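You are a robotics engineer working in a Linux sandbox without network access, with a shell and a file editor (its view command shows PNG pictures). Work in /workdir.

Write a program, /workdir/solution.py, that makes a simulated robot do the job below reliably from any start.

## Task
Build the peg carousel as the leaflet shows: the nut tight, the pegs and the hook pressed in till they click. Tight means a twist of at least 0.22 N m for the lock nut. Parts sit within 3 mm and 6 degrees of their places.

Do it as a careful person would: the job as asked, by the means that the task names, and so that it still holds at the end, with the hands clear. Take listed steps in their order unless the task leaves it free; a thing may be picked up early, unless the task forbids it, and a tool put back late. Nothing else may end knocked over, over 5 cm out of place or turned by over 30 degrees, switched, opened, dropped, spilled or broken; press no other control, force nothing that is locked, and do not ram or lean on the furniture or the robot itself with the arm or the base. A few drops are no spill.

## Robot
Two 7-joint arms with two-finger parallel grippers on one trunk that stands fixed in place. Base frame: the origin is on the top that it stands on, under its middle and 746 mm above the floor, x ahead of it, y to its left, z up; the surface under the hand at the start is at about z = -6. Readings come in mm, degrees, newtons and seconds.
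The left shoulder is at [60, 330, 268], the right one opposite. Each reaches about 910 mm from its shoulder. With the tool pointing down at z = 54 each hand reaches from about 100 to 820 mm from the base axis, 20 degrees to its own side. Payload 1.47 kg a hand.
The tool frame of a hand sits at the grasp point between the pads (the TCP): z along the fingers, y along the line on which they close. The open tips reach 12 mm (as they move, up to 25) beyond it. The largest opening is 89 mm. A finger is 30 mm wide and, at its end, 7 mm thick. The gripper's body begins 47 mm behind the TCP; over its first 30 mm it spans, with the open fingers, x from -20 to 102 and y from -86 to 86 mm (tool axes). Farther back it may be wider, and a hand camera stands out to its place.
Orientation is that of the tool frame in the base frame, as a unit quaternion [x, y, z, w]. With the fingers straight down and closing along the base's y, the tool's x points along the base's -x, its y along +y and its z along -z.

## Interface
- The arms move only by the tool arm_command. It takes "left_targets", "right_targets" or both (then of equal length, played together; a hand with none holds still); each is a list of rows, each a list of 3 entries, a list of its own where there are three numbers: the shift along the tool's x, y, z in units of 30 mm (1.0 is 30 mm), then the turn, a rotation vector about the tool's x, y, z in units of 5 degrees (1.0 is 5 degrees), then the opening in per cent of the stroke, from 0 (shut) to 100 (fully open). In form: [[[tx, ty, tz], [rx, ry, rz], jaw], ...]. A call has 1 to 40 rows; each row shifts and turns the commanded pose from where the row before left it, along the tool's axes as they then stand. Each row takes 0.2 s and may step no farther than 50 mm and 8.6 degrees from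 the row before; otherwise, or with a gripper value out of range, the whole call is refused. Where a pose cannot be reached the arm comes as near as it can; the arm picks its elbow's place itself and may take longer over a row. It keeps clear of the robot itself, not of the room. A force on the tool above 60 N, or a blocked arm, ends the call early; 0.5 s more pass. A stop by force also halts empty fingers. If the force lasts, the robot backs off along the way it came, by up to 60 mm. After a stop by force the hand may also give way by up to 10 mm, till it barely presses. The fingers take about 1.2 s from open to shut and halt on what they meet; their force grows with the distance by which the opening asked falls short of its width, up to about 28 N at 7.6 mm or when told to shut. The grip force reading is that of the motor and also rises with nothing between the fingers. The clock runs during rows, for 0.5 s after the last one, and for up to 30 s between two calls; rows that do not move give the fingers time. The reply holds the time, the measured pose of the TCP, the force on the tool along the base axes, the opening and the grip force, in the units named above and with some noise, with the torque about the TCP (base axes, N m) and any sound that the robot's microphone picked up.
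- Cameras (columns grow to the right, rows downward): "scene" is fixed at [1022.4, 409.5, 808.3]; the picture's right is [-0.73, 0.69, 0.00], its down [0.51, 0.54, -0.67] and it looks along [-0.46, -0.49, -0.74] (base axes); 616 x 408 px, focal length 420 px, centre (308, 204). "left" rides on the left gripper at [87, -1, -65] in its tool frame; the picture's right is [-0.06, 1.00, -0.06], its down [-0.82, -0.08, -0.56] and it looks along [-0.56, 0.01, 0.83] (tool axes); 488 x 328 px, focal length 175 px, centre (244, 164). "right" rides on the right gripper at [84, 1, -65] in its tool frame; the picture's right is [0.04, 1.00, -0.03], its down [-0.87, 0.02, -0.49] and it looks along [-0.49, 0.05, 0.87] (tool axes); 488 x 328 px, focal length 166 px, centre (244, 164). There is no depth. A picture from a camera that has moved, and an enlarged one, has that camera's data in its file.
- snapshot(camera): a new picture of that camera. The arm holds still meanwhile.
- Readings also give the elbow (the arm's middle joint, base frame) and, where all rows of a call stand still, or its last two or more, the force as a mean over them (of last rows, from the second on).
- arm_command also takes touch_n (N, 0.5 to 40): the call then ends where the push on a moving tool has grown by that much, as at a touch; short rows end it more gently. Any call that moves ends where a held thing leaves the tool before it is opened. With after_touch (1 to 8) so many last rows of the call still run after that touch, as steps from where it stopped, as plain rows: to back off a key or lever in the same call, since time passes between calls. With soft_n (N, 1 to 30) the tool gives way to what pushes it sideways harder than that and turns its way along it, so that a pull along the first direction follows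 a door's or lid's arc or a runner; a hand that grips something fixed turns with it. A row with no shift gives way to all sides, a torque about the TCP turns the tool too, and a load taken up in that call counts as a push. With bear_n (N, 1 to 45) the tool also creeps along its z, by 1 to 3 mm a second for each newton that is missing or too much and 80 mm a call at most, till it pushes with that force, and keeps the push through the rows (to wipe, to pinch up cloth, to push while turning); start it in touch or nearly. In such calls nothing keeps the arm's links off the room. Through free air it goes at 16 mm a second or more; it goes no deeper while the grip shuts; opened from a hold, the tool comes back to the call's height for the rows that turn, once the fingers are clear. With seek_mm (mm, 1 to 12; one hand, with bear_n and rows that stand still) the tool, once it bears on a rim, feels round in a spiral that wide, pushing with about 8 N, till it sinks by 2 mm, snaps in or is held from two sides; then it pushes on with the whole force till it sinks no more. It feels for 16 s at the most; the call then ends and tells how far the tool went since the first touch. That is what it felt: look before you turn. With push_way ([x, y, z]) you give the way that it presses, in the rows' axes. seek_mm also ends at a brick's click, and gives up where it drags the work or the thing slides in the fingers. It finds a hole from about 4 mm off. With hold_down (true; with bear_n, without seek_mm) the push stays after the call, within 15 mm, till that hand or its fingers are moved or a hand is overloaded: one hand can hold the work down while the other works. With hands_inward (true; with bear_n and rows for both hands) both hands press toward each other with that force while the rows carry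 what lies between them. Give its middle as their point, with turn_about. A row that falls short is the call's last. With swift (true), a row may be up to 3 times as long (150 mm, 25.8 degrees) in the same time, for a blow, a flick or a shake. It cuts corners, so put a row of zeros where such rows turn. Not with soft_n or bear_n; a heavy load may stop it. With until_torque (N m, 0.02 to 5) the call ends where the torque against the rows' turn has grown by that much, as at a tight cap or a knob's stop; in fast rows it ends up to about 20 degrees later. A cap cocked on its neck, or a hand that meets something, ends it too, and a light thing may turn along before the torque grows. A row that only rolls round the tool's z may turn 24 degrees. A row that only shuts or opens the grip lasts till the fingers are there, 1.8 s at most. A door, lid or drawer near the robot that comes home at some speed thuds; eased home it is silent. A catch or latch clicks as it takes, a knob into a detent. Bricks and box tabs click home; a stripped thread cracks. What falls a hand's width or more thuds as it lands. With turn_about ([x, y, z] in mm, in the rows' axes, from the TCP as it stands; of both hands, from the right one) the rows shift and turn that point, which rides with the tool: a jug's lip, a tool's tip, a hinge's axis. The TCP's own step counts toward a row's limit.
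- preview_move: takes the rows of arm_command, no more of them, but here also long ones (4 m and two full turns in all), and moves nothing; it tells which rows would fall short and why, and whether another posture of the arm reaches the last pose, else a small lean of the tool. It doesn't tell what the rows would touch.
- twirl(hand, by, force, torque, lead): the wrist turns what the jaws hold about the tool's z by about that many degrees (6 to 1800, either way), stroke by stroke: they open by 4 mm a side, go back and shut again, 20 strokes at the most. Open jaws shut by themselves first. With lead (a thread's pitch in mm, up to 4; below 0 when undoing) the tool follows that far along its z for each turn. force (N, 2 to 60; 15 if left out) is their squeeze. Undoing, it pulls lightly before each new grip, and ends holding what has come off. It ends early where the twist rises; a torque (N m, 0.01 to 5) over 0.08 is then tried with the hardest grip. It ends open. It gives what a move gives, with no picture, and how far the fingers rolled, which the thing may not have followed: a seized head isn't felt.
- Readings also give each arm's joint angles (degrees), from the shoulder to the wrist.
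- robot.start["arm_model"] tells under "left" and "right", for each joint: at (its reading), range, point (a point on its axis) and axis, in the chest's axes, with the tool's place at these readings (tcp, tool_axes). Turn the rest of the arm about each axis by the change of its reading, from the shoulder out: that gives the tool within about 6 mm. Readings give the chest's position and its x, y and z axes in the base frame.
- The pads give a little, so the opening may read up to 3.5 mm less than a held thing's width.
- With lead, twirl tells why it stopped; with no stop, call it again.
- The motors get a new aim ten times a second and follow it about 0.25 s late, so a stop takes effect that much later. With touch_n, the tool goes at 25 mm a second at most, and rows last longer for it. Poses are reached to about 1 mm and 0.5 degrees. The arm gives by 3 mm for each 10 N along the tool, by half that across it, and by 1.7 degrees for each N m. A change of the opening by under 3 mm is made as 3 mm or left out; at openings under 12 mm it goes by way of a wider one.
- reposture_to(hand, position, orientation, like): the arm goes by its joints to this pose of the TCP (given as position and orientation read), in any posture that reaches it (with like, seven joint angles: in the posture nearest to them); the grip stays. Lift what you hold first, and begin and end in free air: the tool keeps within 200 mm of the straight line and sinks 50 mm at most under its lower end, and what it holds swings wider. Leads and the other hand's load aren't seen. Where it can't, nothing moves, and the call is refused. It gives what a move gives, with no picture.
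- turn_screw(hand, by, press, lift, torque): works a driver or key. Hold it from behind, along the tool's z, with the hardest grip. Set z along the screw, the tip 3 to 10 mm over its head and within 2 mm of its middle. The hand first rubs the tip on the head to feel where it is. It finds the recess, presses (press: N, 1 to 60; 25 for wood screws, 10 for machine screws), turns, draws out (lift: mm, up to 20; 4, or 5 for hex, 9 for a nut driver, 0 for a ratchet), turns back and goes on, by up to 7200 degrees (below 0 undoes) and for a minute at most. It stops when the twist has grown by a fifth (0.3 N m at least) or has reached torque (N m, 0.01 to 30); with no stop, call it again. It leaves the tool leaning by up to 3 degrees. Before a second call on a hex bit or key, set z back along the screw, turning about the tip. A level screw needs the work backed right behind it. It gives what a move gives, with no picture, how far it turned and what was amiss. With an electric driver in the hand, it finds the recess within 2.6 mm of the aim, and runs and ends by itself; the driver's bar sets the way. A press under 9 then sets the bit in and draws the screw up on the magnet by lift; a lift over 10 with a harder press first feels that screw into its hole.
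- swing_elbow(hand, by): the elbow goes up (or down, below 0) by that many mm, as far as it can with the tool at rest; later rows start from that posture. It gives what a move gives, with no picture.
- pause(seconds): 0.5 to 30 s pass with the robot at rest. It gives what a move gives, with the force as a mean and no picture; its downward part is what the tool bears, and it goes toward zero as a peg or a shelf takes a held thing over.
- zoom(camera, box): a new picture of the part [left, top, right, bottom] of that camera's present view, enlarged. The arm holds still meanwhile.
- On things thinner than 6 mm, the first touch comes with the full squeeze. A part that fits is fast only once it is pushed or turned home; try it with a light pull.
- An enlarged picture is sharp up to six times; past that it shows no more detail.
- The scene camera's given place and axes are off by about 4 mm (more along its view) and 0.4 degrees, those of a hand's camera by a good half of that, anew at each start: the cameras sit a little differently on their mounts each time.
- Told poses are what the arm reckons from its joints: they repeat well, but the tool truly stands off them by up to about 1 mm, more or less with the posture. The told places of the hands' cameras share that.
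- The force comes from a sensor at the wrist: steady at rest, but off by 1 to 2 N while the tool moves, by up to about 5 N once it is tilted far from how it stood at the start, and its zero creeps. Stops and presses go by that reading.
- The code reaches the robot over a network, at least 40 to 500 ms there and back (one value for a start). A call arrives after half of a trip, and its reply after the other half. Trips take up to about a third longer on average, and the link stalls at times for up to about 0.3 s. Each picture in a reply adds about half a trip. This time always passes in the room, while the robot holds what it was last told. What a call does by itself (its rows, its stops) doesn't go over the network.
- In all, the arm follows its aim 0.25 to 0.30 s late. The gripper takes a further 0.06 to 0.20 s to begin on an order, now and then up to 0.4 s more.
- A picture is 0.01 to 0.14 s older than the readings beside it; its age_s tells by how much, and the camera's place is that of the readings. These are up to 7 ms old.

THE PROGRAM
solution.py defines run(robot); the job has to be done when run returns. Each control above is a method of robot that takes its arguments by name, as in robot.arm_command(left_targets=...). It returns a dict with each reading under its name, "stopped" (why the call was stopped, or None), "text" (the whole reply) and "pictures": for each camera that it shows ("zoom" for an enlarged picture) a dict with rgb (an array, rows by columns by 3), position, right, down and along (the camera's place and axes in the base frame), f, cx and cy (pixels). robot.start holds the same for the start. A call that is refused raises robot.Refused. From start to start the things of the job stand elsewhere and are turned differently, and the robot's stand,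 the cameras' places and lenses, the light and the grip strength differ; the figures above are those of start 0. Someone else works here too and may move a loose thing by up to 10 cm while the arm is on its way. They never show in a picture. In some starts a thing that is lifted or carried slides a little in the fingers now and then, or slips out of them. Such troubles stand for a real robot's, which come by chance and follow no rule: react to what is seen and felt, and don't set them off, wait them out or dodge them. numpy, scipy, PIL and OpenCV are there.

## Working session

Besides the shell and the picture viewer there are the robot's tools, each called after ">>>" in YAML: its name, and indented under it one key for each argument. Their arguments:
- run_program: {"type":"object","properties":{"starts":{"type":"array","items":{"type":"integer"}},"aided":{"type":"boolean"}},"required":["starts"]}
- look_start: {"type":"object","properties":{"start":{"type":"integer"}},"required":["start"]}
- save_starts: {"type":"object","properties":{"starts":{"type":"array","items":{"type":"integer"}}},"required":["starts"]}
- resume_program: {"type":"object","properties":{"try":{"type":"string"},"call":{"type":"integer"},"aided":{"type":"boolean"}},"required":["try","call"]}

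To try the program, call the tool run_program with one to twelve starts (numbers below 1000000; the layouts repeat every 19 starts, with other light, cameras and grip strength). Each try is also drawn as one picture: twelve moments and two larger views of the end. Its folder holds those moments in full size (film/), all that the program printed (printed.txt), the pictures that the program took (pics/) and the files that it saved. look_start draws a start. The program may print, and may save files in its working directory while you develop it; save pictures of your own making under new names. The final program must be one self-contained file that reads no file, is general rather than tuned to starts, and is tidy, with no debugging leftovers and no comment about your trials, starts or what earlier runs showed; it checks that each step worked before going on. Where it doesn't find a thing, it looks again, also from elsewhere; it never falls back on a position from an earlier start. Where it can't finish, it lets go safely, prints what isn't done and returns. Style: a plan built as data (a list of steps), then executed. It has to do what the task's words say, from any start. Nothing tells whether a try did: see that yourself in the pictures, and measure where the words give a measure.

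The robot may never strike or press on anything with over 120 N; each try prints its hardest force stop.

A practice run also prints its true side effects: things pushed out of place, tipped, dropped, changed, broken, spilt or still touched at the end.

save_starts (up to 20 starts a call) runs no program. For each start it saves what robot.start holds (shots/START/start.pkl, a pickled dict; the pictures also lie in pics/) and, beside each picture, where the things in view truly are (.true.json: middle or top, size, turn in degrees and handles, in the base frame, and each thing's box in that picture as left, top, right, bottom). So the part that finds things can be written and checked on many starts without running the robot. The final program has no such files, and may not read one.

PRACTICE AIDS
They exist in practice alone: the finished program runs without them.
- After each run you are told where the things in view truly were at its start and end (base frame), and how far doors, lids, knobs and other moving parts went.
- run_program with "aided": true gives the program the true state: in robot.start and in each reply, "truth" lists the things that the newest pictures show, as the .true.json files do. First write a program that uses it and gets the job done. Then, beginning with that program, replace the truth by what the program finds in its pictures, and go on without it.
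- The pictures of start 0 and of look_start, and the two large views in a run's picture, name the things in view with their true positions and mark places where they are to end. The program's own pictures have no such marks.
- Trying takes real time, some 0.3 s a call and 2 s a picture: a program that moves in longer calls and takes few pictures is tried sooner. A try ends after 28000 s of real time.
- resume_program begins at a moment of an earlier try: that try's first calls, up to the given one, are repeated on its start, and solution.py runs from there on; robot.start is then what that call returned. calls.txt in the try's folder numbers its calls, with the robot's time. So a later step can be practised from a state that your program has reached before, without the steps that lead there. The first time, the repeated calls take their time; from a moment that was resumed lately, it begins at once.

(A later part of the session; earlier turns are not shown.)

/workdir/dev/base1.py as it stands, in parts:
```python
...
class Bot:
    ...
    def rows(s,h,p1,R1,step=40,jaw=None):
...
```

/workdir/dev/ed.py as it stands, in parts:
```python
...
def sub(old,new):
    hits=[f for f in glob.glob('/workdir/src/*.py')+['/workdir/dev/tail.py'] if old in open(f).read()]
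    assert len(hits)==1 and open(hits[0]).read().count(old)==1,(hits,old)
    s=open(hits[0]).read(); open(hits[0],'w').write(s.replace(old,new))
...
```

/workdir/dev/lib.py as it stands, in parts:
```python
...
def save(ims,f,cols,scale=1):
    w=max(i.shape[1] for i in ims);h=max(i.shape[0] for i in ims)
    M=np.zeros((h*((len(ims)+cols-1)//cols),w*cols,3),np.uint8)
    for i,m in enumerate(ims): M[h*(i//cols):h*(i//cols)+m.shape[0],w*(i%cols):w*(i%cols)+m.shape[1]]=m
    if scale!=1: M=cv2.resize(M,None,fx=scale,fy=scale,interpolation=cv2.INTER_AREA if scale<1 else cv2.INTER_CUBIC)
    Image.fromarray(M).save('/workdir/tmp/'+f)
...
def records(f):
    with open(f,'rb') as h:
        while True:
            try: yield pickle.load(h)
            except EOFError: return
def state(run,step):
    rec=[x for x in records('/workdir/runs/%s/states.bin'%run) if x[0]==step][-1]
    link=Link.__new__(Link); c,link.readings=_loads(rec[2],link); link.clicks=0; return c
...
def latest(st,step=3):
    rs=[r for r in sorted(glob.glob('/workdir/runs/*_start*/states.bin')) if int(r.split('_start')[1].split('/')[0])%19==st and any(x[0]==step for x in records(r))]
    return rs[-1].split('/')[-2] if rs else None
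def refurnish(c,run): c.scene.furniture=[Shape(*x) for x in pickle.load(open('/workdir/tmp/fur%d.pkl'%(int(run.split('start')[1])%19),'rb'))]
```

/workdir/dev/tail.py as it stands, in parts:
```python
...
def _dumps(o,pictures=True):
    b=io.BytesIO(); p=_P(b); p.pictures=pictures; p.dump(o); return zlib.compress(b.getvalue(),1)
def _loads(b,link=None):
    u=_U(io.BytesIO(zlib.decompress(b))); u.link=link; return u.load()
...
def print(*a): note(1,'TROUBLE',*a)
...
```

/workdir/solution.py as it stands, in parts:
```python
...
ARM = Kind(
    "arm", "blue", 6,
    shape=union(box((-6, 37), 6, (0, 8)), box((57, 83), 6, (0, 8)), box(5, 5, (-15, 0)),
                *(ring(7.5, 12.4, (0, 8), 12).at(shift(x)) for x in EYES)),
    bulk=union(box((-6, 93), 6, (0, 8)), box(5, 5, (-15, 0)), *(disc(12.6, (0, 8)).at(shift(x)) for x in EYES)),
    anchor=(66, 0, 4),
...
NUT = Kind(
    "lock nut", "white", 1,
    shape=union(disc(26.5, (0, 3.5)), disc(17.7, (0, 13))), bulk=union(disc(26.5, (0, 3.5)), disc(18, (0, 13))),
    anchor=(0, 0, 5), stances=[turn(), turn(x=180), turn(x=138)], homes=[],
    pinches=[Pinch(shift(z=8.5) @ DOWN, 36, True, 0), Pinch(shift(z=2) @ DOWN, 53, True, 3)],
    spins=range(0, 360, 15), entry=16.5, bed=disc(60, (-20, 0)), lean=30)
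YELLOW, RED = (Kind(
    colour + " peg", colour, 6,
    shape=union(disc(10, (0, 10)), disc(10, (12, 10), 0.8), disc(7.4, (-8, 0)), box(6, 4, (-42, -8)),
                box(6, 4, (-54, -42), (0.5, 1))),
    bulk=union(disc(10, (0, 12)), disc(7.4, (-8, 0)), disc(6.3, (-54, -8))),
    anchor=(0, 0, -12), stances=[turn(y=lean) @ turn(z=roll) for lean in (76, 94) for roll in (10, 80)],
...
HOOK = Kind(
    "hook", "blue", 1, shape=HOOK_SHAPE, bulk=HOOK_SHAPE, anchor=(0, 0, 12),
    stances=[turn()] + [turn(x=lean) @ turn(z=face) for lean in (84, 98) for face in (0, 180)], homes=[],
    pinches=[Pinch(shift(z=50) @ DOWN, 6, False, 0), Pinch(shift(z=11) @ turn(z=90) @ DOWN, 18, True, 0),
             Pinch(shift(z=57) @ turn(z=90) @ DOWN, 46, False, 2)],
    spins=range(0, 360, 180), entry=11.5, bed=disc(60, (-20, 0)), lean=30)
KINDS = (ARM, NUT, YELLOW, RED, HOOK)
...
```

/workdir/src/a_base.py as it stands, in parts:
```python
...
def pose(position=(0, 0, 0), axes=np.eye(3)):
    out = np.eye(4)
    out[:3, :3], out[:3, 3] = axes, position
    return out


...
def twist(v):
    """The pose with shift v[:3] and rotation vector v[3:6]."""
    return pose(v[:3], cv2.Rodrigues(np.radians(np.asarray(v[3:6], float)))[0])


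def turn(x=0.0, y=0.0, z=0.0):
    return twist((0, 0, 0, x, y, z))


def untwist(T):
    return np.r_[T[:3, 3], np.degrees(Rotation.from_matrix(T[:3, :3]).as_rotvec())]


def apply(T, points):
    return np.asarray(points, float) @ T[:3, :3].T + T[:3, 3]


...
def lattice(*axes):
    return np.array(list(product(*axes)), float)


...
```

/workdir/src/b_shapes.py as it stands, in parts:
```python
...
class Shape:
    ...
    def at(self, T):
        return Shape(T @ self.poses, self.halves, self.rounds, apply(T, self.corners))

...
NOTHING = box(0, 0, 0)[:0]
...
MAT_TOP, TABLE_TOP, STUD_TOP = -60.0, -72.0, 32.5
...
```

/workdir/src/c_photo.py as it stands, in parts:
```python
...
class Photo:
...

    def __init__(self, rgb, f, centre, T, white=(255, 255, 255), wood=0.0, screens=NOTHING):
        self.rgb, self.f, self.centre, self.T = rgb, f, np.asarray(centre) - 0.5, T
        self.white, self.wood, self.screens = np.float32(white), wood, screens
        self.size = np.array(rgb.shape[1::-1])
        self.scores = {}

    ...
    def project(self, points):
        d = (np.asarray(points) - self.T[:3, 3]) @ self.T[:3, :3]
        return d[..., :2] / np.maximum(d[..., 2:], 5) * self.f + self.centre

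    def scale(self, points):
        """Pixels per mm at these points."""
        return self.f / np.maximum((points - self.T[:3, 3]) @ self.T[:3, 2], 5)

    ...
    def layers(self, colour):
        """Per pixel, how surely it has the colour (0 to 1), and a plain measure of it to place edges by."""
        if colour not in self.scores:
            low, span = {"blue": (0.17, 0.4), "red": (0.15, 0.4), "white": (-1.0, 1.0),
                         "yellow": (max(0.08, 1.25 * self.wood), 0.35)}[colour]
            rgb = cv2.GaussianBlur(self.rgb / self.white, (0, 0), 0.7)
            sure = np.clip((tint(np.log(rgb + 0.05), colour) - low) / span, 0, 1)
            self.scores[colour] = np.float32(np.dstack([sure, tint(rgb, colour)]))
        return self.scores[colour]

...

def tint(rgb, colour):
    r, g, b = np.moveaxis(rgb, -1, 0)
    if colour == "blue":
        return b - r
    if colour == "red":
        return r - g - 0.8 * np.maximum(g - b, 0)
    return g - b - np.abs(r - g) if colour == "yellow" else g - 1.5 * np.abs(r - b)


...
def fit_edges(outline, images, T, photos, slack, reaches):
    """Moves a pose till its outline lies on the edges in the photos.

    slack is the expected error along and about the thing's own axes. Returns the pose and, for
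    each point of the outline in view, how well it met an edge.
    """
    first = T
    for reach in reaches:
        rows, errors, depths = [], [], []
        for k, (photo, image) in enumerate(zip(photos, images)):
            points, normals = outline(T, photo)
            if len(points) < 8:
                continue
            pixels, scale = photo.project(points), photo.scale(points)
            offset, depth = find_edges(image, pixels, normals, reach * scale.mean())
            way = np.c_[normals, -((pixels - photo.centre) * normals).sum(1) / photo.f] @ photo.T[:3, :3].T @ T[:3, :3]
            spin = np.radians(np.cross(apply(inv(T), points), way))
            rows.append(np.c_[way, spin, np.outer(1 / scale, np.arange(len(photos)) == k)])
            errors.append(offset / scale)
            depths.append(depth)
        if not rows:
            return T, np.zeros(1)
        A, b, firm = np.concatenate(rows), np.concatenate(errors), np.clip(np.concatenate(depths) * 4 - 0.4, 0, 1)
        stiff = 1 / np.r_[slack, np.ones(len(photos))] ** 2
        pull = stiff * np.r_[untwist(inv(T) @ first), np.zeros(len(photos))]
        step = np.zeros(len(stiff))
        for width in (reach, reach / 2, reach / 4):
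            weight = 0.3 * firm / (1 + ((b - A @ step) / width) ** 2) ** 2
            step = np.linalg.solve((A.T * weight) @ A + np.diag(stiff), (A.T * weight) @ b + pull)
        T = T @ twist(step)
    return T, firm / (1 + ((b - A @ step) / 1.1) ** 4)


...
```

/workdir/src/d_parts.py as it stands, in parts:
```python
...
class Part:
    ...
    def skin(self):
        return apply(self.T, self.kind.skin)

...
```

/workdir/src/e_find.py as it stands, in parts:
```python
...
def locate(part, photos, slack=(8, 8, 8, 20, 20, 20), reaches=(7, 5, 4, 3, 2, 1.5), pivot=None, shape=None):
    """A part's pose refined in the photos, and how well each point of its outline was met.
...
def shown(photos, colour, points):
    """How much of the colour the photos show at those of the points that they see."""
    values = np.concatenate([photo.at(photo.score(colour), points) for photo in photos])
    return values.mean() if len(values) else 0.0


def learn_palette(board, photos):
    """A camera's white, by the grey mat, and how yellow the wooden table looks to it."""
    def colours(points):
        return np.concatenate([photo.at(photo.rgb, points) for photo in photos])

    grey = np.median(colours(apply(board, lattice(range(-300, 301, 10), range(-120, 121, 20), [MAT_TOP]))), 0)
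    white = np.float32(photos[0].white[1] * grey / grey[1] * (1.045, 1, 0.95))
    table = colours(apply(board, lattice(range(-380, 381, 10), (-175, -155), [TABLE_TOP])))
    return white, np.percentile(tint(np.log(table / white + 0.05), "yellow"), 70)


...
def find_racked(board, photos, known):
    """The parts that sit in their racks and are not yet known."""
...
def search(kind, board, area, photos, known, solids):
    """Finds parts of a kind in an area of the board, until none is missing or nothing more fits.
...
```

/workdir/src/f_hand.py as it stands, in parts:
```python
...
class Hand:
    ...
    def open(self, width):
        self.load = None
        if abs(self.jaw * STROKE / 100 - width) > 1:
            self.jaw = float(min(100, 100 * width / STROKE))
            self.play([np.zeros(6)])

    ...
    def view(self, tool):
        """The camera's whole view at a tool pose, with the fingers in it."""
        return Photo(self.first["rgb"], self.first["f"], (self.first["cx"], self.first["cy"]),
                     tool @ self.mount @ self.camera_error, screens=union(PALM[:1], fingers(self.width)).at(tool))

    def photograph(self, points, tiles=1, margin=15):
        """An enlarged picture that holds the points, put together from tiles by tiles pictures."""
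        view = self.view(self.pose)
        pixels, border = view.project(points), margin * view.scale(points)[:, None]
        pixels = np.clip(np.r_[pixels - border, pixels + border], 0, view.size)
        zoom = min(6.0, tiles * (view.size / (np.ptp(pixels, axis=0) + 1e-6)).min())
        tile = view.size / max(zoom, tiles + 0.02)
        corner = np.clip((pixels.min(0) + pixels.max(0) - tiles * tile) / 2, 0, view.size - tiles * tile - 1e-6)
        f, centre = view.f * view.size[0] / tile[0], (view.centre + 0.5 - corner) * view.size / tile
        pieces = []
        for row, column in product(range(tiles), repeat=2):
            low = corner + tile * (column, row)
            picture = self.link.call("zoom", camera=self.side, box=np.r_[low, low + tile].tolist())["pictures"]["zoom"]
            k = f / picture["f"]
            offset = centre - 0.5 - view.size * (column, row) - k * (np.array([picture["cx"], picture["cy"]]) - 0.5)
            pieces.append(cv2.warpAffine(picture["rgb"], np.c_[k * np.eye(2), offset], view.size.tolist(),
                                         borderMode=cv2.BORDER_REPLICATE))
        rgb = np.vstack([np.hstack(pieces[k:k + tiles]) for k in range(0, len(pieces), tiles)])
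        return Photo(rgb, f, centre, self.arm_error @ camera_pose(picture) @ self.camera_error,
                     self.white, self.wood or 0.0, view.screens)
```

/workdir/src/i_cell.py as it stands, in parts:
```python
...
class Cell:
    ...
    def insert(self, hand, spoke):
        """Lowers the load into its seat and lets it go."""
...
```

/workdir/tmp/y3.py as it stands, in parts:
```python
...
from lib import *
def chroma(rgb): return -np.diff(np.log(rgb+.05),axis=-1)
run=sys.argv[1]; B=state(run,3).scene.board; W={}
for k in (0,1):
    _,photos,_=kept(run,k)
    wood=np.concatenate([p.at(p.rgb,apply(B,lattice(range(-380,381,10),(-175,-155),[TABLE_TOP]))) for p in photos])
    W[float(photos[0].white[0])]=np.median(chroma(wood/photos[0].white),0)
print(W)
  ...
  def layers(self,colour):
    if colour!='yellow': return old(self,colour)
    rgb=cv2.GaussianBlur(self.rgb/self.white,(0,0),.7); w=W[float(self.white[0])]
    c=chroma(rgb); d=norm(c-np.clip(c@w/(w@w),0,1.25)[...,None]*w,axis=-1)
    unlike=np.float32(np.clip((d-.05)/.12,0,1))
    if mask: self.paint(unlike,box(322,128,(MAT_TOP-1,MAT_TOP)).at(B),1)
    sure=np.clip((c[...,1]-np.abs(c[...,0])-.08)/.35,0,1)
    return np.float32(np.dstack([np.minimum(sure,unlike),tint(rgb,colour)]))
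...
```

View /workdir/tmp/a.png

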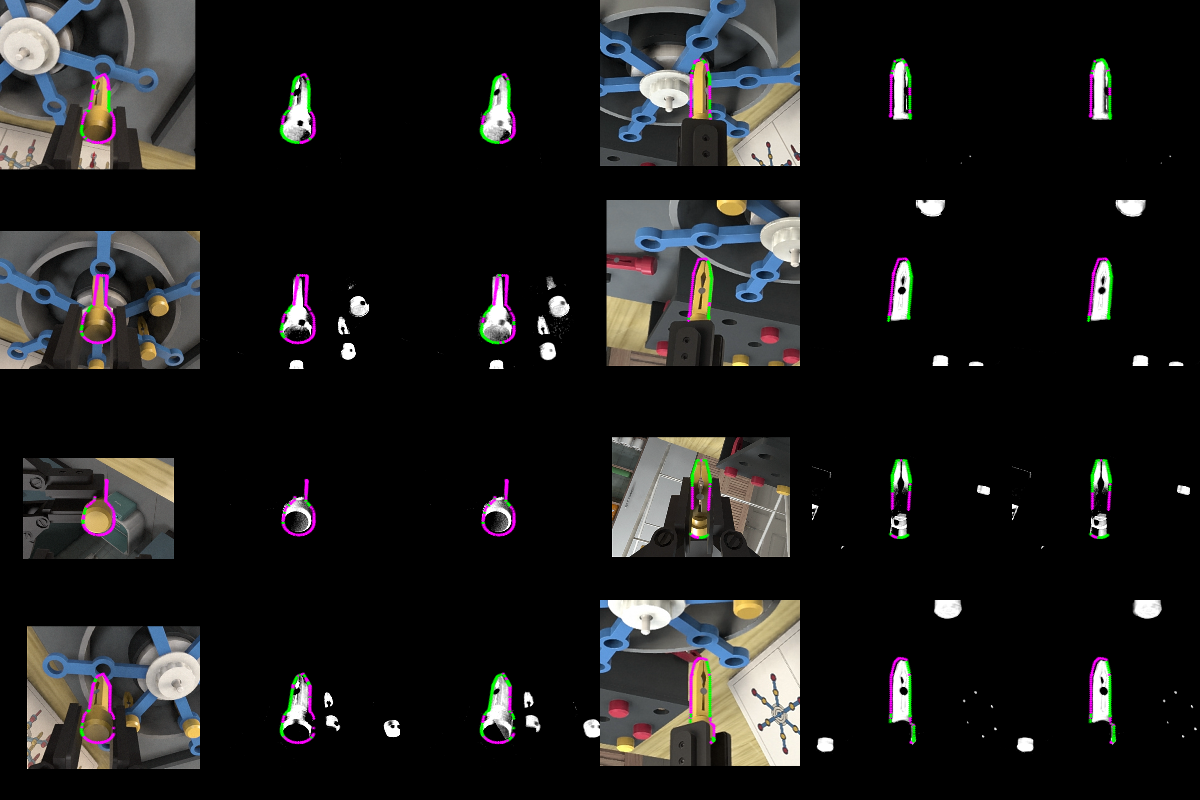

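```bash
cd /workdir && export OMP_NUM_THREADS=1 OPENBLAS_NUM_THREADS=1 && cat dev/ed.py && python - <<'E'
import sys; sys.path.insert(0,'dev')
from ed import *
sub('''white=(255, 255, 255), wood=0.0, screens=NOTHING):''','''white=(255, 255, 255), wood=None, screens=NOTHING):''')
sub('''            low, span = {"blue": (0.17, 0.4), "red": (0.15, 0.4), "white": (-1.0, 1.0),
                         "yellow": (max(0.08, 1.25 * self.wood), 0.35)}[colour]
''','''            low, span = {"blue": (0.17, 0.4), "red": (0.15, 0.4), "white": (-1, 1), "yellow": (0.08, 0.35)}[colour]
''')
sub('''            self.scores[colour] = np.float32(np.dstack([sure, tint(rgb, colour)]))
''','''            if colour in ("red", "yellow"):
                like_wood = np.clip(chroma(rgb) @ self.wood / norm(self.wood) ** 2, 0, 1.25)[..., None] * self.wood
                sure = np.minimum(sure, np.maximum(norm(chroma(rgb) - like_wood, axis=2) / 0.12 - 0.4, 0.28))
            self.scores[colour] = np.float32(np.dstack([sure, tint(rgb, colour)]))
''')
sub('''def tint(rgb, colour):''','''def chroma(rgb):
    """The logarithms of red over green and of green over blue."""
    return -np.diff(np.log(rgb + 0.05))


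def tint(rgb, colour):''')
sub('''and how yellow the wooden table looks to it."""''','''and the chroma that the wooden table has for it."""''')
sub('''np.percentile(tint(np.log(table / white + 0.05), "yellow"), 70)''','''np.median(chroma(table / white), 0)''')
sub('''self.white, self.wood or 0.0, view.screens)''','''self.white, self.wood, view.screens)''')
E
cat >> dev/lib.py <<'E'
_kept=kept
@lru_cache(None)
def woods(run):
    W={}
    for k in (0,1):
        _,photos,sc=_kept(run,k)
        wood=np.concatenate([p.at(p.rgb,apply(sc.board,lattice(range(-380,381,10),(-175,-155),[TABLE_TOP]))) for p in photos])
        W[float(photos[0].white[0])]=np.median(chroma(wood/photos[0].white),0)
    return W
def patch(run,x):
    if run<'019':
        for p in (x[1] if len(x)==3 else x[3]): p.wood=woods(run)[float(p.white[0])]
    return x
def kept(run,n): return patch(run,_kept(run,n))
def allkept(run):
    for n,(name,b) in enumerate(records('/workdir/runs/%s/keeps.bin'%run)): yield n,name,patch(run,_loads(b))
E
cat > tmp/y4.py <<'E'
import sys,re; sys.path.insert(0,'/workdir/dev')
from lib import *
for run in sys.argv[1:]:
    log={int(l.rsplit('#',1)[1]):l for l in open('/workdir/runs/%s/log.txt'%run) if re.search(r'#\d+$',l.strip())}
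    out=[]
    for n,name,x in allkept(run):
        if name=='refit' and x[0] is YELLOW:
            kind,T0,T,photos=x; old=re.search(r'peg ([\d.]+) (\d+)',log[n])
            best=max((locate(Part(kind,T),photos,(2,2,2,3,3,3),(3,2,1.5),shape=s) for s in (None,kind.top)),key=lambda f:-abs(len(f[1])-int(old[2])))
            out.append((float(old[1]),best[1].mean(),norm(apply(best[0],kind.middle)-apply(T,kind.middle)),n))
    o=np.array(out); print(run,len(o),'old',np.percentile(o[:,0],(0,10,50)),'new',np.percentile(o[:,1],(0,10,50)),'move',np.percentile(o[:,2],(50,90,100)),o[o[:,1]<.62][:,[3,0,1]].round(2).tolist())
E
python tmp/y4.py 017_start{10,5,13,2,16,4,8}; cat tmp/mock.txt
```

```text
import glob
def sub(old,new):
    hits=[f for f in glob.glob('/workdir/src/*.py')+['/workdir/dev/tail.py'] if old in open(f).read()]
    assert len(hits)==1 and open(hits[0]).read().count(old)==1,(hits,old)
    s=open(hits[0]).read(); open(hits[0],'w').write(s.replace(old,new))
def between(a,b,new):
    """replace from a (incl.) up to b (excl.)"""
    hits=[f for f in glob.glob('/workdir/src/*.py')+['/workdir/dev/tail.py'] if a in open(f).read()]
    assert len(hits)==1 and open(hits[0]).read().count(a)==1,(hits,a)
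    s=open(hits[0]).read(); i=s.index(a); j=s.index(b,i+1) if b else len(s); open(hits[0],'w').write(s[:i]+new+s[j:])
017_start10 42 old [0.13 0.46 0.72] new [0.12 0.59 0.85] move [0.28 0.54 1.98] [[101.0, 0.26, 0.26], [128.0, 0.14, 0.17], [160.0, 0.54, 0.54], [162.0, 0.57, 0.58], [171.0, 0.13, 0.12]]
017_start5 20 old [0.8  0.83 0.94] new [0.83 0.85 0.97] move [0.14 0.32 0.35] []
017_start13 22 old [0.61 0.74 0.86] new [0.73 0.82 0.92] move [0.22 0.38 0.58] []
017_start2 20 old [0.79 0.81 0.95] new [0.82 0.84 0.97] move [0.12 0.28 0.29] []
017_start16 22 old [0.74 0.8  0.93] new [0.79 0.8  0.93] move [0.13 0.39 0.44] []
017_start4 31 old [0.42 0.77 0.94] new [0.43 0.77 0.94] move [0.2  0.39 0.48] [[93.0, 0.62, 0.6], [94.0, 0.42, 0.43]]
017_start8 24 old [0.72 0.84 0.95] new [0.71 0.83 0.95] move [0.13 0.31 0.42] []
015_start0 45s 458 arm 4: arm has to be taken anew
015_start1 61s 469 arm 6: arm has to be taken anew | yellow 2: yellow has to be taken anew | yellow 6: a hook lay in way | yellow 6: a red lay in way | yellow 6: fingers cannot get at yellow | yellow 6: no yellow is to be seen | FAIL [[230.0, -72.0, -49.0]] | red 1: red has to be taken anew
```

```bash
cd /workdir && export OMP_NUM_THREADS=1 OPENBLAS_NUM_THREADS=1 && cat > dev/resurvey.py <<'E'
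"""re-runs the first survey offline; saves tmp/loose{layout}.bin"""
import lib,json
from lib import *
if os.environ.get('V'): lib.VERBOSE=2
for a in sys.argv[1:] or map(str,range(19)):
    run=a if '_' in a else latest(int(a))
    if not run: continue
    st=int(run.split('start')[1]); c=state(run,3); run<'019' and refurnish(c,run); sc=c.scene; sc.loose=[]; t0=time.time()
    for k in (0,1):
        area,photos,_=kept(run,k)
        sc.loose+=find_racked(sc.board,photos,sc.parts)
        for kind in (HOOK,ARM,YELLOW,RED,NUT): sc.loose+=search(kind,sc.board,area,photos,sc.parts,sc.solids)
    open('/workdir/tmp/loose%d.bin'%(st%19),'wb').write(lib._dumps(sc.loose))
    print(run,'%.0fs'%(time.time()-t0),[sum(p.kind is k for p in sc.loose) for k in KINDS],[sum(p.kind is k and p.racked for p in sc.loose) for k in (ARM,YELLOW,RED)],flush=True)
E
timeout 560 python dev/resurvey.py; cat tmp/mock.txt
```

```text
015_start0 7s [6, 1, 6, 6, 1] [2, 4, 6]
015_start1 7s [6, 1, 6, 6, 1] [3, 3, 3]
017_start2 6s [6, 1, 6, 6, 1] [4, 5, 3]
017_start3 7s [6, 1, 6, 6, 1] [3, 3, 4]
017_start4 7s [6, 1, 6, 6, 1] [3, 4, 4]
017_start5 7s [6, 1, 6, 6, 1] [2, 5, 4]
015_start6 8s [6, 1, 6, 6, 1] [1, 5, 4]
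017_start7 7s [6, 1, 6, 6, 1] [2, 6, 4]
017_start8 5s [6, 1, 6, 6, 1] [3, 4, 5]
017_start9 7s [6, 1, 6, 6, 1] [2, 3, 5]
017_start10 9s [6, 1, 0, 5, 1] [6, 0, 3]
015_start11 9s [6, 0, 6, 6, 1] [0, 4, 5]
017_start13 7s [6, 1, 6, 6, 1] [2, 4, 5]
015_start14 9s [6, 1, 5, 6, 1] [2, 3, 4]
017_start15 7s [6, 1, 6, 6, 1] [1, 5, 4]
017_start16 8s [6, 1, 5, 6, 1] [4, 4, 4]
015_start17 5s [6, 1, 6, 6, 1] [2, 4, 4]
015_start0 45s 458 arm 4: arm has to be taken anew
015_start1 61s 469 arm 6: arm has to be taken anew | yellow 2: yellow has to be taken anew | yellow 6: a hook lay in way | yellow 6: a red lay in way | yellow 6: fingers cannot get at yellow | yellow 6: no yellow is to be seen | FAIL [[230.0, -72.0, -49.0]] | red 1: red has to be taken anew
017_start2 47s 468 red 1: red has to be taken anew | red 6: a hook lay in way | red 6: red has to be taken anew | set hook on: right arm has no free way
```

```bash
cd /workdir && export OMP_NUM_THREADS=1 OPENBLAS_NUM_THREADS=1 && V=1 python dev/resurvey.py 10 11 14 16 | grep -v "try arm\|try hook" ; cat > tmp/y5.py <<'E'
import sys; sys.path.insert(0,'/workdir/dev')
from lib import *
area,photos,sc=kept(sys.argv[1],int(sys.argv[2]))
save([p.rgb for p in photos],'a.png',2,.7)
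E
python tmp/y5.py 017_start10 0
```

```text
try yellow peg 0.62 [297.  68.   8.] 12 0.39 447
try yellow peg 0.62 [297.  95.   5.] 10 0.42 518
try yellow peg 0.59 [201.   2.   8.] 14 0.42 508
try yellow peg 0.59 [237.  11.   8.] 10 0.4 558
try red peg 0.68 [306.   8.   2.] 12 0.5 393
try red peg 0.62 [282.  14.  11.] 14 0.37 476
try red peg 0.58 [219. -97. -55.] 6 0.78 339
try red peg 0.51 [159. 101. -49.] 5 0.89 280
try red peg 0.24 [381. -55. -58.] 7 0.0 349
try red peg 0.23 [360. -37. -40.] 12 0.0 200
try lock nut 0.71 [108. -94. -49.] 5 0.87 533
try yellow peg 0.68 [-454.   62.  -58.] 1 0.27 272
try yellow peg 0.6 [-448.  197.   11.] 1 0.09 416
try yellow peg 0.46 [-424.  200.  -16.] 0 0.0 1
try yellow peg 0.4 [-436.   65.  -40.] 0 0.0 1
try red peg 0.23 [-157.  215.  -34.] 0 0.0 1
try red peg 0.23 [-172.  194.   -4.] 0 0.0 1
try red peg 0.25 [-94. 203.  -4.] 0 0.0 1
try red peg 0.21 [-82. 230. -10.] 0 0.0 1
017_start10 9s [6, 1, 0, 5, 1] [6, 0, 3]
try yellow peg 0.72 [ 297. -124.  -52.] 12 0.78 398
try yellow peg 0.61 [231. 152. -58.] 5 0.85 352
try red peg 0.54 [300. -76. -49.] 5 0.86 296
try lock nut 0.36 [138.  14. -40.] 3 0.32 371
try lock nut 0.3 [ 48. -94.  -7.] 5 0.25 534
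try lock nut 0.29 [ -9. 122. -58.] 0 0.0 1
try lock nut 0.26 [ 222. -118.   23.] 6 0.07 567
try lock nut 0.33 [   8. -124.  -43.] 4 0.24 477
try lock nut 0.33 [-244. -109.  -55.] 1 0.18 581
try lock nut 0.33 [  8. 125. -58.] 0 0.0 1
try lock nut 0.3 [-160.  119.  -58.] 1 0.11 630
015_start11 9s [6, 0, 6, 6, 1] [0, 4, 5]
try yellow peg 0.68 [249.  71.   2.] 12 0.53 346
try yellow peg 0.63 [ 252. -100.  -52.] 5 0.72 347
try yellow peg 0.62 [255.  47.   8.] 12 0.44 432
try yellow peg 0.43 [153.  86. -55.] 4 0.81 224
try yellow peg 0.27 [252.  23.  20.] 12 0.43 526
try yellow peg 0.25 [264.  80.  20.] 10 0.38 490
try red peg 0.71 [165. -88. -49.] 4 0.71 420
try red peg 0.45 [222. -76. -37.] 11 0.84 202
try lock nut 0.52 [  78. -136.  -52.] 3 0.65 580
try yellow peg 0.61 [-454.   89.  -22.] 0 0.0 1
try yellow peg 0.59 [-454.   68.  -64.] 0 0.0 1
try yellow peg 0.48 [-454.   68.  -37.] 0 0.0 1
try yellow peg 0.42 [-415.  176.  -16.] 0 0.0 1
015_start14 9s [6, 1, 5, 6, 1] [2, 3, 4]
try yellow peg 0.71 [ 237. -127.  -46.] 7 0.6 465
try yellow peg 0.7 [ 270. -130.  -55.] 6 0.61 467
try yellow peg 0.65 [ 216. -115.  -55.] 7 0.72 428
try yellow peg 0.5 [ 300. -124.  -55.] 1 0.14 522
try yellow peg 0.41 [ 249. -148.  -55.] 8 0.23 452
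try red peg 0.56 [153. -34. -49.] 7 0.78 326
try red peg 0.5 [234. -58. -49.] 7 0.79 250
try lock nut 0.54 [  75. -106.  -49.] 5 0.86 528
try yellow peg 0.69 [-451.   65.  -61.] 0 0.0 1
try yellow peg 0.57 [-454.   74.  -22.] 4 0.12 333
try yellow peg 0.5 [-415.  176.  -13.] 0 0.0 1
try yellow peg 0.46 [-436.   71.    5.] 4 0.16 353
017_start16 8s [6, 1, 5, 6, 1] [4, 4, 4]
```

View /workdir/tmp/a.png

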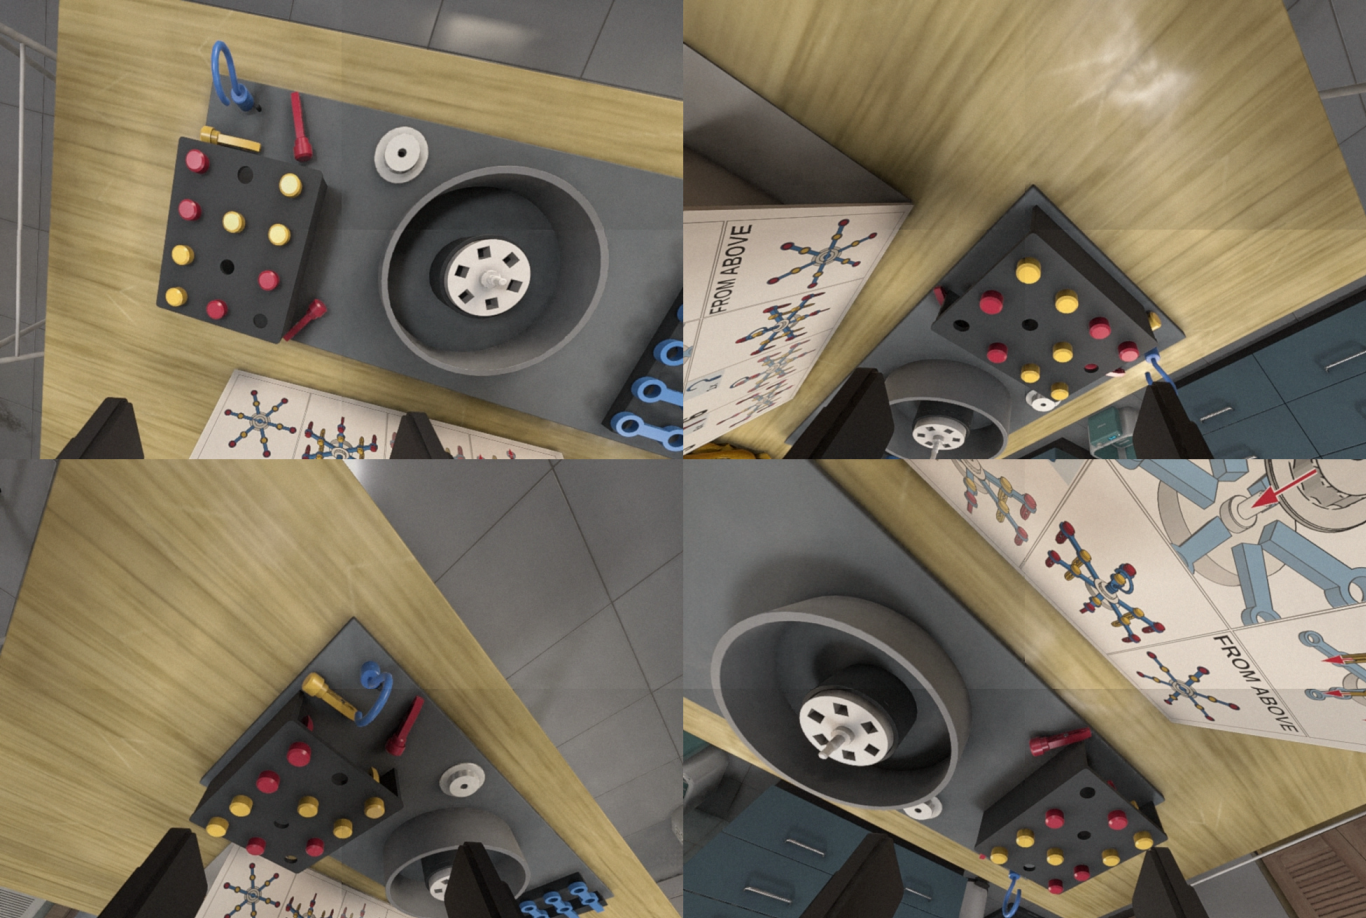

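```bash
cd /workdir && export OMP_NUM_THREADS=1 OPENBLAS_NUM_THREADS=1 && cat > tmp/y6.py <<'E'
import sys; sys.path.insert(0,'/workdir/dev')
from lib import *
for st in range(19):
    run=latest(st)
    if not run: continue
    area,photos,sc=kept(run,0); board=sc.board; out=[]
    for kind in (YELLOW,RED):
        for home in kind.homes:
            part=Part(kind,board@home); s=shown(photos,kind.colour,part.skin[kind.skin[:,2]>4])
            if s>.2:
                T,met=locate(part,photos,(1,1,.1,.01,.01,1),(3,2,1.5),part.T,kind.top); d=untwist(inv(part.T)@T)
                out.append((s,met.mean(),*d[:2]))
                if st in (10,14): print('   ',kind.name,home[:2,3],np.array(out[-1]),[ (round(l[1].mean(),2),untwist(inv(part.T)@l[0])[:2].round(1).tolist()) for l in (locate(part,[p],(2,2,.1,.01,.01,1),(5,3,2,1.5),part.T,kind.top) for p in photos)].__repr__().replace('np.float64',''))
    o=np.array(out); print(run,len(o),'shown',o[:,0].min().round(2),'met',np.sort(o[:,1])[[0,1,-1]],'d',o[:,2:].mean(0),np.abs(o[:,2:]).max().round(1))
E
python tmp/y6.py; grep -n "calibrated\|sighting" runs/017_start10/log.txt | cut -c1-200
```

```text
015_start0 10 shown 0.67 met [0.83 0.85 0.9 ] d [-0.16 -0.58] 0.7
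015_start1 6 shown 0.76 met [0.91 0.91 0.94] d [0.02 0.1 ] 0.2
017_start2 8 shown 0.77 met [0.83 0.84 0.92] d [-0.17 -0.02] 0.4
017_start3 7 shown 0.79 met [0.8  0.83 0.9 ] d [0.33 0.07] 0.4
017_start4 8 shown 0.73 met [0.9  0.91 0.96] d [-0.06  0.34] 0.5
017_start5 9 shown 0.78 met [0.89 0.91 0.96] d [-0.19 -0.03] 0.3
015_start6 9 shown 0.6 met [0.85 0.88 0.96] d [ 0.29 -0.28] 0.4
017_start7 10 shown 0.77 met [0.89 0.9  0.96] d [-0.06  0.34] 0.4
017_start8 9 shown 0.59 met [0.84 0.87 0.95] d [-0.2  -0.41] 0.5
017_start9 8 shown 0.77 met [0.92 0.93 0.95] d [-0.24 -0.25] 0.4
    yellow peg [200. -34.] [0.55 0.69 0.2  0.61] [((0.79), [1.3, 0.3]), ((0.98), [-0.4, 0.2]), ((0.88), [-0.5, 1.4]), ((0.86), [2.2, -1.5])]
    yellow peg [296. 104.] [0.74 0.65 0.2  0.69] [((0.91), [1.2, 0.9]), ((0.94), [-0.4, 0.5]), ((0.95), [-0.2, 2.6]), ((0.83), [3.3, -1.5])]
    yellow peg [200.  12.] [0.63 0.7  0.33 0.51] [((0.83), [1.0, 0.4]), ((0.95), [-0.5, 0.2]), ((0.98), [-0.6, 1.7]), ((0.87), [2.3, -1.8])]
    yellow peg [248.  12.] [ 0.64  0.65 -0.12  0.56] [((0.74), [1.0, 0.5]), ((0.99), [-0.6, 0.2]), ((0.99), [-0.5, 1.8]), ((0.85), [2.9, -2.4])]
    yellow peg [296.  58.] [0.7  0.64 0.32 0.77] [((0.9), [1.2, 0.7]), ((0.96), [-0.4, 0.5]), ((0.98), [-0.1, 2.4]), ((0.86), [3.8, -1.8])]
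    red peg [296. -34.] [0.78 0.72 0.44 0.69] [((0.96), [1.3, 0.5]), ((1.0), [-0.5, -0.1]), ((1.0), [0.2, 1.7]), ((0.74), [3.7, -2.5])]
    red peg [248. 104.] [0.89 0.71 0.24 0.77] [((0.99), [1.0, 0.9]), ((1.0), [-0.3, 0.7]), ((0.98), [-0.5, 2.4]), ((0.97), [3.0, -1.4])]
    red peg [296.  12.] [0.86 0.69 0.33 0.68] [((0.99), [1.4, 0.7]), ((0.99), [-0.4, 0.2]), ((1.0), [-0.0, 2.1]), ((0.83), [3.9, -2.5])]
    red peg [200.  58.] [0.88 0.74 0.36 0.55] [((0.99), [0.9, 0.6]), ((1.0), [-0.3, 0.4]), ((0.96), [-0.8, 2.2]), ((0.97), [2.2, -1.6])]
017_start10 9 shown 0.55 met [0.64 0.65 0.74] d [0.26 0.65] 0.8
015_start11 9 shown 0.76 met [0.88 0.89 0.94] d [ 0.55 -0.05] 0.6
017_start13 9 shown 0.65 met [0.79 0.79 0.86] d [-0.41 -0.44] 0.7
    yellow peg [296. -34.] [0.63 0.71 0.27 0.39] [((1.0), [0.4, 0.4]), ((0.92), [-0.4, -0.9]), ((0.96), [1.2, 0.7]), ((0.56), [-0.5, 0.2])]
    yellow peg [248.  12.] [ 0.73  0.7   0.43 -0.01] [((0.95), [0.6, -0.0]), ((0.86), [-0.3, -0.6]), ((0.79), [1.1, 0.4]), ((0.78), [-0.7, 0.9])]
    yellow peg [200.  58.] [ 0.75  0.78  0.39 -0.03] [((0.86), [0.6, -0.1]), ((0.89), [0.1, -0.6]), ((0.91), [0.7, 0.9]), ((0.92), [-0.6, 1.2])]
    yellow peg [248.  58.] [0.81 0.7  0.42 0.03] [((0.87), [0.5, 0.0]), ((0.86), [0.0, -0.7]), ((0.81), [1.0, 0.9]), ((0.97), [-0.5, 1.3])]
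    red peg [248. -34.] [0.69 0.71 0.21 0.23] [((1.0), [0.3, 0.2]), ((0.94), [-0.4, -0.8]), ((0.97), [1.3, 0.7]), ((0.61), [-0.6, 0.5])]
    red peg [200. 104.] [0.71 0.79 0.44 0.  ] [((0.93), [0.5, 0.2]), ((0.96), [0.4, -0.4]), ((0.87), [0.8, 0.2]), ((0.93), [-0.4, 1.6])]
    red peg [248. 104.] [ 0.8   0.77  0.37 -0.04] [((0.94), [0.5, 0.1]), ((0.94), [0.1, -0.5]), ((0.85), [0.7, 1.0]), ((0.99), [-0.7, 1.3])]
    red peg [296. 104.] [ 0.8   0.8   0.33 -0.16] [((0.95), [0.5, 0.0]), ((0.96), [-0.0, -0.6]), ((0.95), [0.7, 0.5]), ((1.0), [-0.7, 1.2])]
015_start14 8 shown 0.63 met [0.7 0.7 0.8] d [0.36 0.05] 0.4
017_start15 9 shown 0.59 met [0.73 0.74 0.84] d [0.07 0.11] 0.4
017_start16 8 shown 0.65 met [0.78 0.79 0.88] d [-0.16  0.89] 0.9
015_start17 8 shown 0.78 met [0.82 0.85 0.9 ] d [0.69 0.01] 0.7
7:  10    5     sighting 0.94
9:  12    7     sighting 1.00
11:  15    9     sighting 1.00
13:  19   11     sighting 1.00
15:  23   13     sighting 0.95
17:  25   15     sighting 0.95
19:  27   17     sighting 1.00
21:  30   19     sighting 1.00
23:  33   21     sighting 1.00
25:  37   23     sighting 0.98
26:  37   23   calibrated [510.4 25.0 69.6 79.1 0.48 -0.39 0.16 1.15 1.15 -1.77 -0.11 0.29 -0.19 -0.48 0.39 -0.16 1.08 -1.44 -0.11 0.05 -0.22 -0.04] 0.68
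```

```bash
cd /workdir && export OMP_NUM_THREADS=1 OPENBLAS_NUM_THREADS=1 && cat > tmp/y7.py <<'E'
import sys; sys.path.insert(0,'/workdir/dev')
from lib import *
OBS={}
for st in range(19):
    run=latest(st)
    if not run: continue
    area,photos,sc=kept(run,0); board=sc.board; obs=[]
    for kind in (YELLOW,RED):
        for home in kind.homes:
            part=Part(kind,board@home); s=shown(photos,kind.colour,part.skin[kind.skin[:,2]>4])
            if s>.4:
                for i,p in enumerate(photos):
                    c=apply(part.T,(0,0,6))
                    T,met=locate(part,[p],(4,4,.01,.01,.01,.01),(5,3,2,1.5,1),pose(c,p.T[:3,:3]),kind.top)
                    if met.mean()>.88 and len(met)>38: obs.append((i,c,p.project(apply(T,(0,0,6)))))
    for i,p in enumerate(photos):
        T,met=fit_edges(socket_outline,[p.layers('white')],board,[p],(4,4,.01,.01,.01,.01),(4,3,2,1,.7))
        if met.mean()>.7 and len(met)>80: obs+=[(i,board[:3,3],p.project(T[:3,3]))]*3
    def res(x,m):
        x=x*m; out=[]
        for i,c,u in obs:
            p=photos[i]; c=apply(board@turn(z=x[8])@pose(x[9:12])@inv(board),c); d=apply(inv(p.T@twist(x[:6])),c); v=d[:2]/d[2]; v=v*(1+x[6]/100)*(1+x[7]/100*(v@v))
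            out.append((v*p.f+p.centre-u)/p.scale(c))
        return np.r_[np.ravel(out),.3*x/np.array([2,2,5,.25,.25,.25,2,2,.2,1,1,1])]
    line_=run+' n=%d f=%.0f'%(len(obs),state(run,3).hands[0].first['f'])
    for m in ([0]*12,[1]*6+[0,0]+[1]*4,[1]*7+[0]+[1]*4,[1]*6+[0,1]+[1]*4,[1]*12):
        f=least_squares(res,np.zeros(12),args=(np.array(m),)); line_+=' %.2f'%f.fun[:-12].std()
    print(line_,f.x)
E
python tmp/y7.py; cat tmp/mock.txt
```

```text
015_start0 n=43 f=175 0.68 0.18 0.16 0.18 0.16 [-0.87 -0.44  4.69  0.01  0.05  0.07 -1.22 -0.54 -0.1   0.21 -0.71 -0.18]
015_start1 n=33 f=144 0.23 0.16 0.16 0.14 0.14 [ 0.21  0.1   0.74  0.02  0.   -0.    0.02 -0.82 -0.02 -0.1   0.14  0.05]
017_start2 n=44 f=165 0.49 0.15 0.15 0.12 0.11 [-0.03 -0.19 -0.65 -0.04  0.03 -0.18  0.46 -1.08  0.12 -0.16 -0.41  0.67]
017_start3 n=35 f=165 0.53 0.25 0.25 0.25 0.25 [ 0.74  0.43 -1.07  0.14 -0.02  0.03  0.36 -0.21 -0.   -0.4  -0.2   0.38]
017_start4 n=33 f=180 0.30 0.12 0.12 0.12 0.12 [-0.63 -0.04 -0.15 -0.03  0.15 -0.1  -0.06  0.05  0.16 -0.12 -0.27  0.24]
017_start5 n=41 f=145 0.32 0.12 0.12 0.11 0.11 [ 0.2  -0.19 -0.15 -0.1   0.01  0.2  -0.05 -0.27 -0.11 -0.4   0.41  0.68]
015_start6 n=45 f=145 0.36 0.16 0.15 0.16 0.15 [ 0.09  0.56  1.17 -0.02 -0.01  0.2  -0.56  0.09 -0.2  -0.03  0.6   1.02]
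017_start7 n=40 f=167 0.38 0.28 0.27 0.27 0.26 [ 1.26  0.07  1.92  0.01 -0.25  0.09 -0.54 -0.35 -0.12  0.08  0.75  0.13]
017_start8 n=36 f=177 0.40 0.11 0.11 0.11 0.11 [-0.27 -0.72  0.8  -0.05  0.01 -0.   -0.14  0.19 -0.05 -0.16 -0.46 -0.06]
017_start9 n=41 f=169 0.38 0.20 0.20 0.20 0.20 [ 0.41 -0.53  2.14 -0.02 -0.03  0.17 -0.6   0.12 -0.14 -0.37  0.14 -0.75]
017_start10 n=41 f=161 1.12 0.50 0.49 0.49 0.49 [ 1.86  1.56 -0.38  0.14 -0.32 -0.28 -0.32 -0.84  0.13  0.83  0.23  3.28]
015_start11 n=48 f=155 0.48 0.27 0.22 0.27 0.22 [-0.35  0.21  3.1   0.1   0.05 -0.02 -1.06  0.17  0.01  0.52 -0.24  0.13]
017_start13 n=36 f=155 0.78 0.36 0.29 0.34 0.29 [ 0.09  1.06 -7.67 -0.01 -0.11 -0.09  2.    0.26  0.04 -0.09  0.37  1.8 ]
015_start14 n=22 f=160 0.66 0.35 0.35 0.35 0.34 [ 0.38  1.52 -2.11  0.25 -0.13 -0.69  0.86 -1.47  0.52  0.45 -1.4   0.35]
017_start15 n=41 f=144 0.77 0.36 0.31 0.36 0.29 [ 0.79 -0.5  -3.55 -0.19 -0.16 -0.02  1.57 -1.01  0.01 -0.02  0.29  0.76]
017_start16 n=36 f=176 0.74 0.12 0.12 0.12 0.12 [ 0.41 -0.21 -0.41  0.01 -0.01 -0.26  0.27 -0.31  0.23 -0.29 -0.15  0.02]
015_start17 n=33 f=145 0.67 0.22 0.22 0.20 0.20 [-1.29  1.2  -1.16  0.21  0.16 -0.05  0.39  0.8   0.1   0.77  0.08  0.36]
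015_start0 45s 458 arm 4: arm has to be taken anew
015_start1 61s 469 arm 6: arm has to be taken anew | yellow 2: yellow has to be taken anew | yellow 6: a hook lay in way | yellow 6: a red lay in way | yellow 6: fingers cannot get at yellow | yellow 6: no yellow is to be seen | FAIL [[230.0, -72.0, -49.0]] | red 1: red has to be taken anew
017_start2 47s 468 red 1: red has to be taken anew | red 6: a hook lay in way | red 6: red has to be taken anew | set hook on: right arm has no free way
```

```bash
cd /workdir && export OMP_NUM_THREADS=1 OPENBLAS_NUM_THREADS=1 && python - <<'E'
import sys; sys.path.insert(0,'dev')
from ed import *
sub('''            rows.append(np.c_[way, spin, np.outer(1 / scale, np.arange(len(photos)) == k)])
''','''            flaws = np.c_[np.ones(len(points)), 0.0015 * photo.f * normals] / scale[:, None]
            rows.append(np.c_[way, spin, np.kron(np.arange(len(photos)) == k, flaws)])
''')
sub('''        stiff = 1 / np.r_[slack, np.ones(len(photos))] ** 2
        pull = stiff * np.r_[untwist(inv(T) @ first), np.zeros(len(photos))]
''','''        stiff = 1 / np.r_[slack, np.ones(3 * len(photos))] ** 2
        pull = stiff * np.r_[untwist(inv(T) @ first), np.zeros(3 * len(photos))]
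''')
sub('''    slack is the expected error along and about the thing's own axes. Returns the pose and, for
    each point of the outline in view, how well it met an edge.
''','''    slack is the expected error along and about the thing's own axes; each photo may show it a little swollen
    and shifted. Returns the pose and, for each point of the outline in view, how well it met an edge.
''')
E
python tmp/y6.py | grep -v "^  "; V=1 timeout 560 python dev/resurvey.py > tmp/o.txt; grep -v "^try" tmp/o.txt; grep "^try" tmp/o.txt | awk '{print $2, $(NF-1)}' | sort | awk '$2>0.45&&$2<0.8{a[$1]=a[$1]" "$2}END{for(k in a)print k,a[k]}'; cat tmp/mock.txt | tail -n +4; ps aux | grep mock.py
```

```text
015_start0 10 shown 0.67 met [0.87 0.87 0.94] d [-0.1 -0.6] 0.7
015_start1 6 shown 0.76 met [0.92 0.93 0.95] d [0.01 0.08] 0.1
017_start2 8 shown 0.77 met [0.92 0.92 0.97] d [-0.2  -0.01] 0.4
017_start3 7 shown 0.79 met [0.88 0.9  0.95] d [0.35 0.06] 0.4
017_start4 8 shown 0.73 met [0.91 0.92 0.98] d [-0.04  0.32] 0.4
017_start5 9 shown 0.78 met [0.92 0.92 0.97] d [-0.12 -0.04] 0.3
015_start6 9 shown 0.6 met [0.88 0.91 0.98] d [ 0.26 -0.27] 0.4
017_start7 10 shown 0.77 met [0.91 0.91 0.97] d [-0.05  0.29] 0.3
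017_start8 9 shown 0.59 met [0.87 0.91 0.97] d [-0.16 -0.42] 0.5
017_start9 8 shown 0.77 met [0.94 0.96 0.97] d [-0.22 -0.21] 0.4
017_start10 9 shown 0.55 met [0.69 0.69 0.78] d [0.28 0.66] 0.8
015_start11 9 shown 0.76 met [0.93 0.94 0.98] d [ 0.52 -0.08] 0.6
017_start13 9 shown 0.65 met [0.85 0.85 0.93] d [-0.52 -0.32] 0.6
015_start14 8 shown 0.63 met [0.75 0.75 0.83] d [0.26 0.05] 0.3
017_start15 9 shown 0.59 met [0.78 0.82 0.9 ] d [-0.02  0.15] 0.3
017_start16 8 shown 0.65 met [0.81 0.85 0.94] d [-0.2   0.86] 0.9
015_start17 8 shown 0.78 met [0.87 0.89 0.95] d [0.68 0.08] 0.7
015_start0 7s [6, 1, 6, 6, 1] [2, 4, 6]
015_start1 7s [6, 1, 6, 6, 1] [3, 3, 3]
017_start2 6s [6, 1, 6, 6, 1] [4, 5, 3]
017_start3 7s [6, 1, 6, 6, 1] [3, 3, 4]
017_start4 7s [6, 1, 6, 6, 1] [3, 4, 4]
017_start5 6s [6, 1, 6, 6, 1] [2, 5, 4]
015_start6 8s [6, 1, 6, 6, 1] [1, 5, 4]
017_start7 7s [6, 1, 6, 6, 1] [2, 6, 4]
017_start8 5s [6, 1, 6, 6, 1] [3, 4, 5]
017_start9 7s [6, 1, 6, 6, 1] [2, 3, 5]
017_start10 5s [6, 1, 3, 6, 1] [6, 3, 4]
015_start11 8s [6, 1, 6, 6, 1] [0, 4, 5]
017_start13 7s [6, 1, 6, 6, 1] [2, 4, 5]
015_start14 7s [6, 1, 6, 6, 1] [2, 4, 4]
017_start15 7s [6, 1, 6, 6, 1] [1, 5, 4]
017_start16 8s [6, 1, 5, 6, 1] [4, 4, 4]
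015_start17 6s [6, 1, 6, 6, 1] [2, 4, 4]
lock  0.73 0.73
red  0.6 0.74 0.76 0.77 0.78
hook  0.67 0.71 0.72 0.79
yellow  0.53 0.62 0.62 0.73 0.75 0.76 0.77 0.77 0.77 0.77 0.77 0.79
arm  0.72 0.73 0.75 0.75 0.76 0.77 0.78 0.78 0.78 0.79 0.79 0.79 0.79
017_start3 261s 152 yellow 3: left arm has no free way | FAIL [[200.0, -34.0, -21.0], [200.0, 104.0, -21.0], [200.0, 12.0, -21.0], [302.0, -64.0, -51.0]] | yellow 4: left arm has no free way | FAIL [[200.0, -34.0, -21.0], [200.0, 104.0, -21.0], [200.0, 12.0, -21.0]] | yellow 5: left arm has no free way | yellow 6: left arm has no free way | press in yellow 1: left arm has no free way | press in yellow 2: left arm has no free way | press in yellow 3: left arm has no free way | press in yellow 4: left arm has no free way | press in yellow 5: left arm has no free way | press in yellow 6: left arm has no free way | red 1: left arm has no free way | FAIL [[248.0, 104.0, -21.0], [248.0, 12.0, -21.0], [296.0, 12.0, -21.0], [200.0, 58.0, -21.0], [251.0, -63.0, -51.0], [154.0, 23.0, -51.0]] | red 2: left arm has no free way | red 3: left arm has no free way | red 4: left arm has no free way | red 5: left arm has no free way | red 6: left arm has no free way | press in red 1: left arm has no free way | press in red 2: left arm has no free way | press in red 3: left arm has no free way | press in red 4: left arm has no free way | press in red 5: left arm has no free way | press in red 6: left arm has no free way | set hook on: left arm has no free way | FAIL [[260.0, -124.0, -18.0]] | press hook in: left arm has no free way | take hands away: left arm has no free way | FAIL []
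017_start4 44s 466 yellow 1: yellow has to be taken anew | red 2: red has to be taken anew
agent     5672  0.0  0.0   4320  2628 ?        S    06:07   0:00 grep mock.py
```

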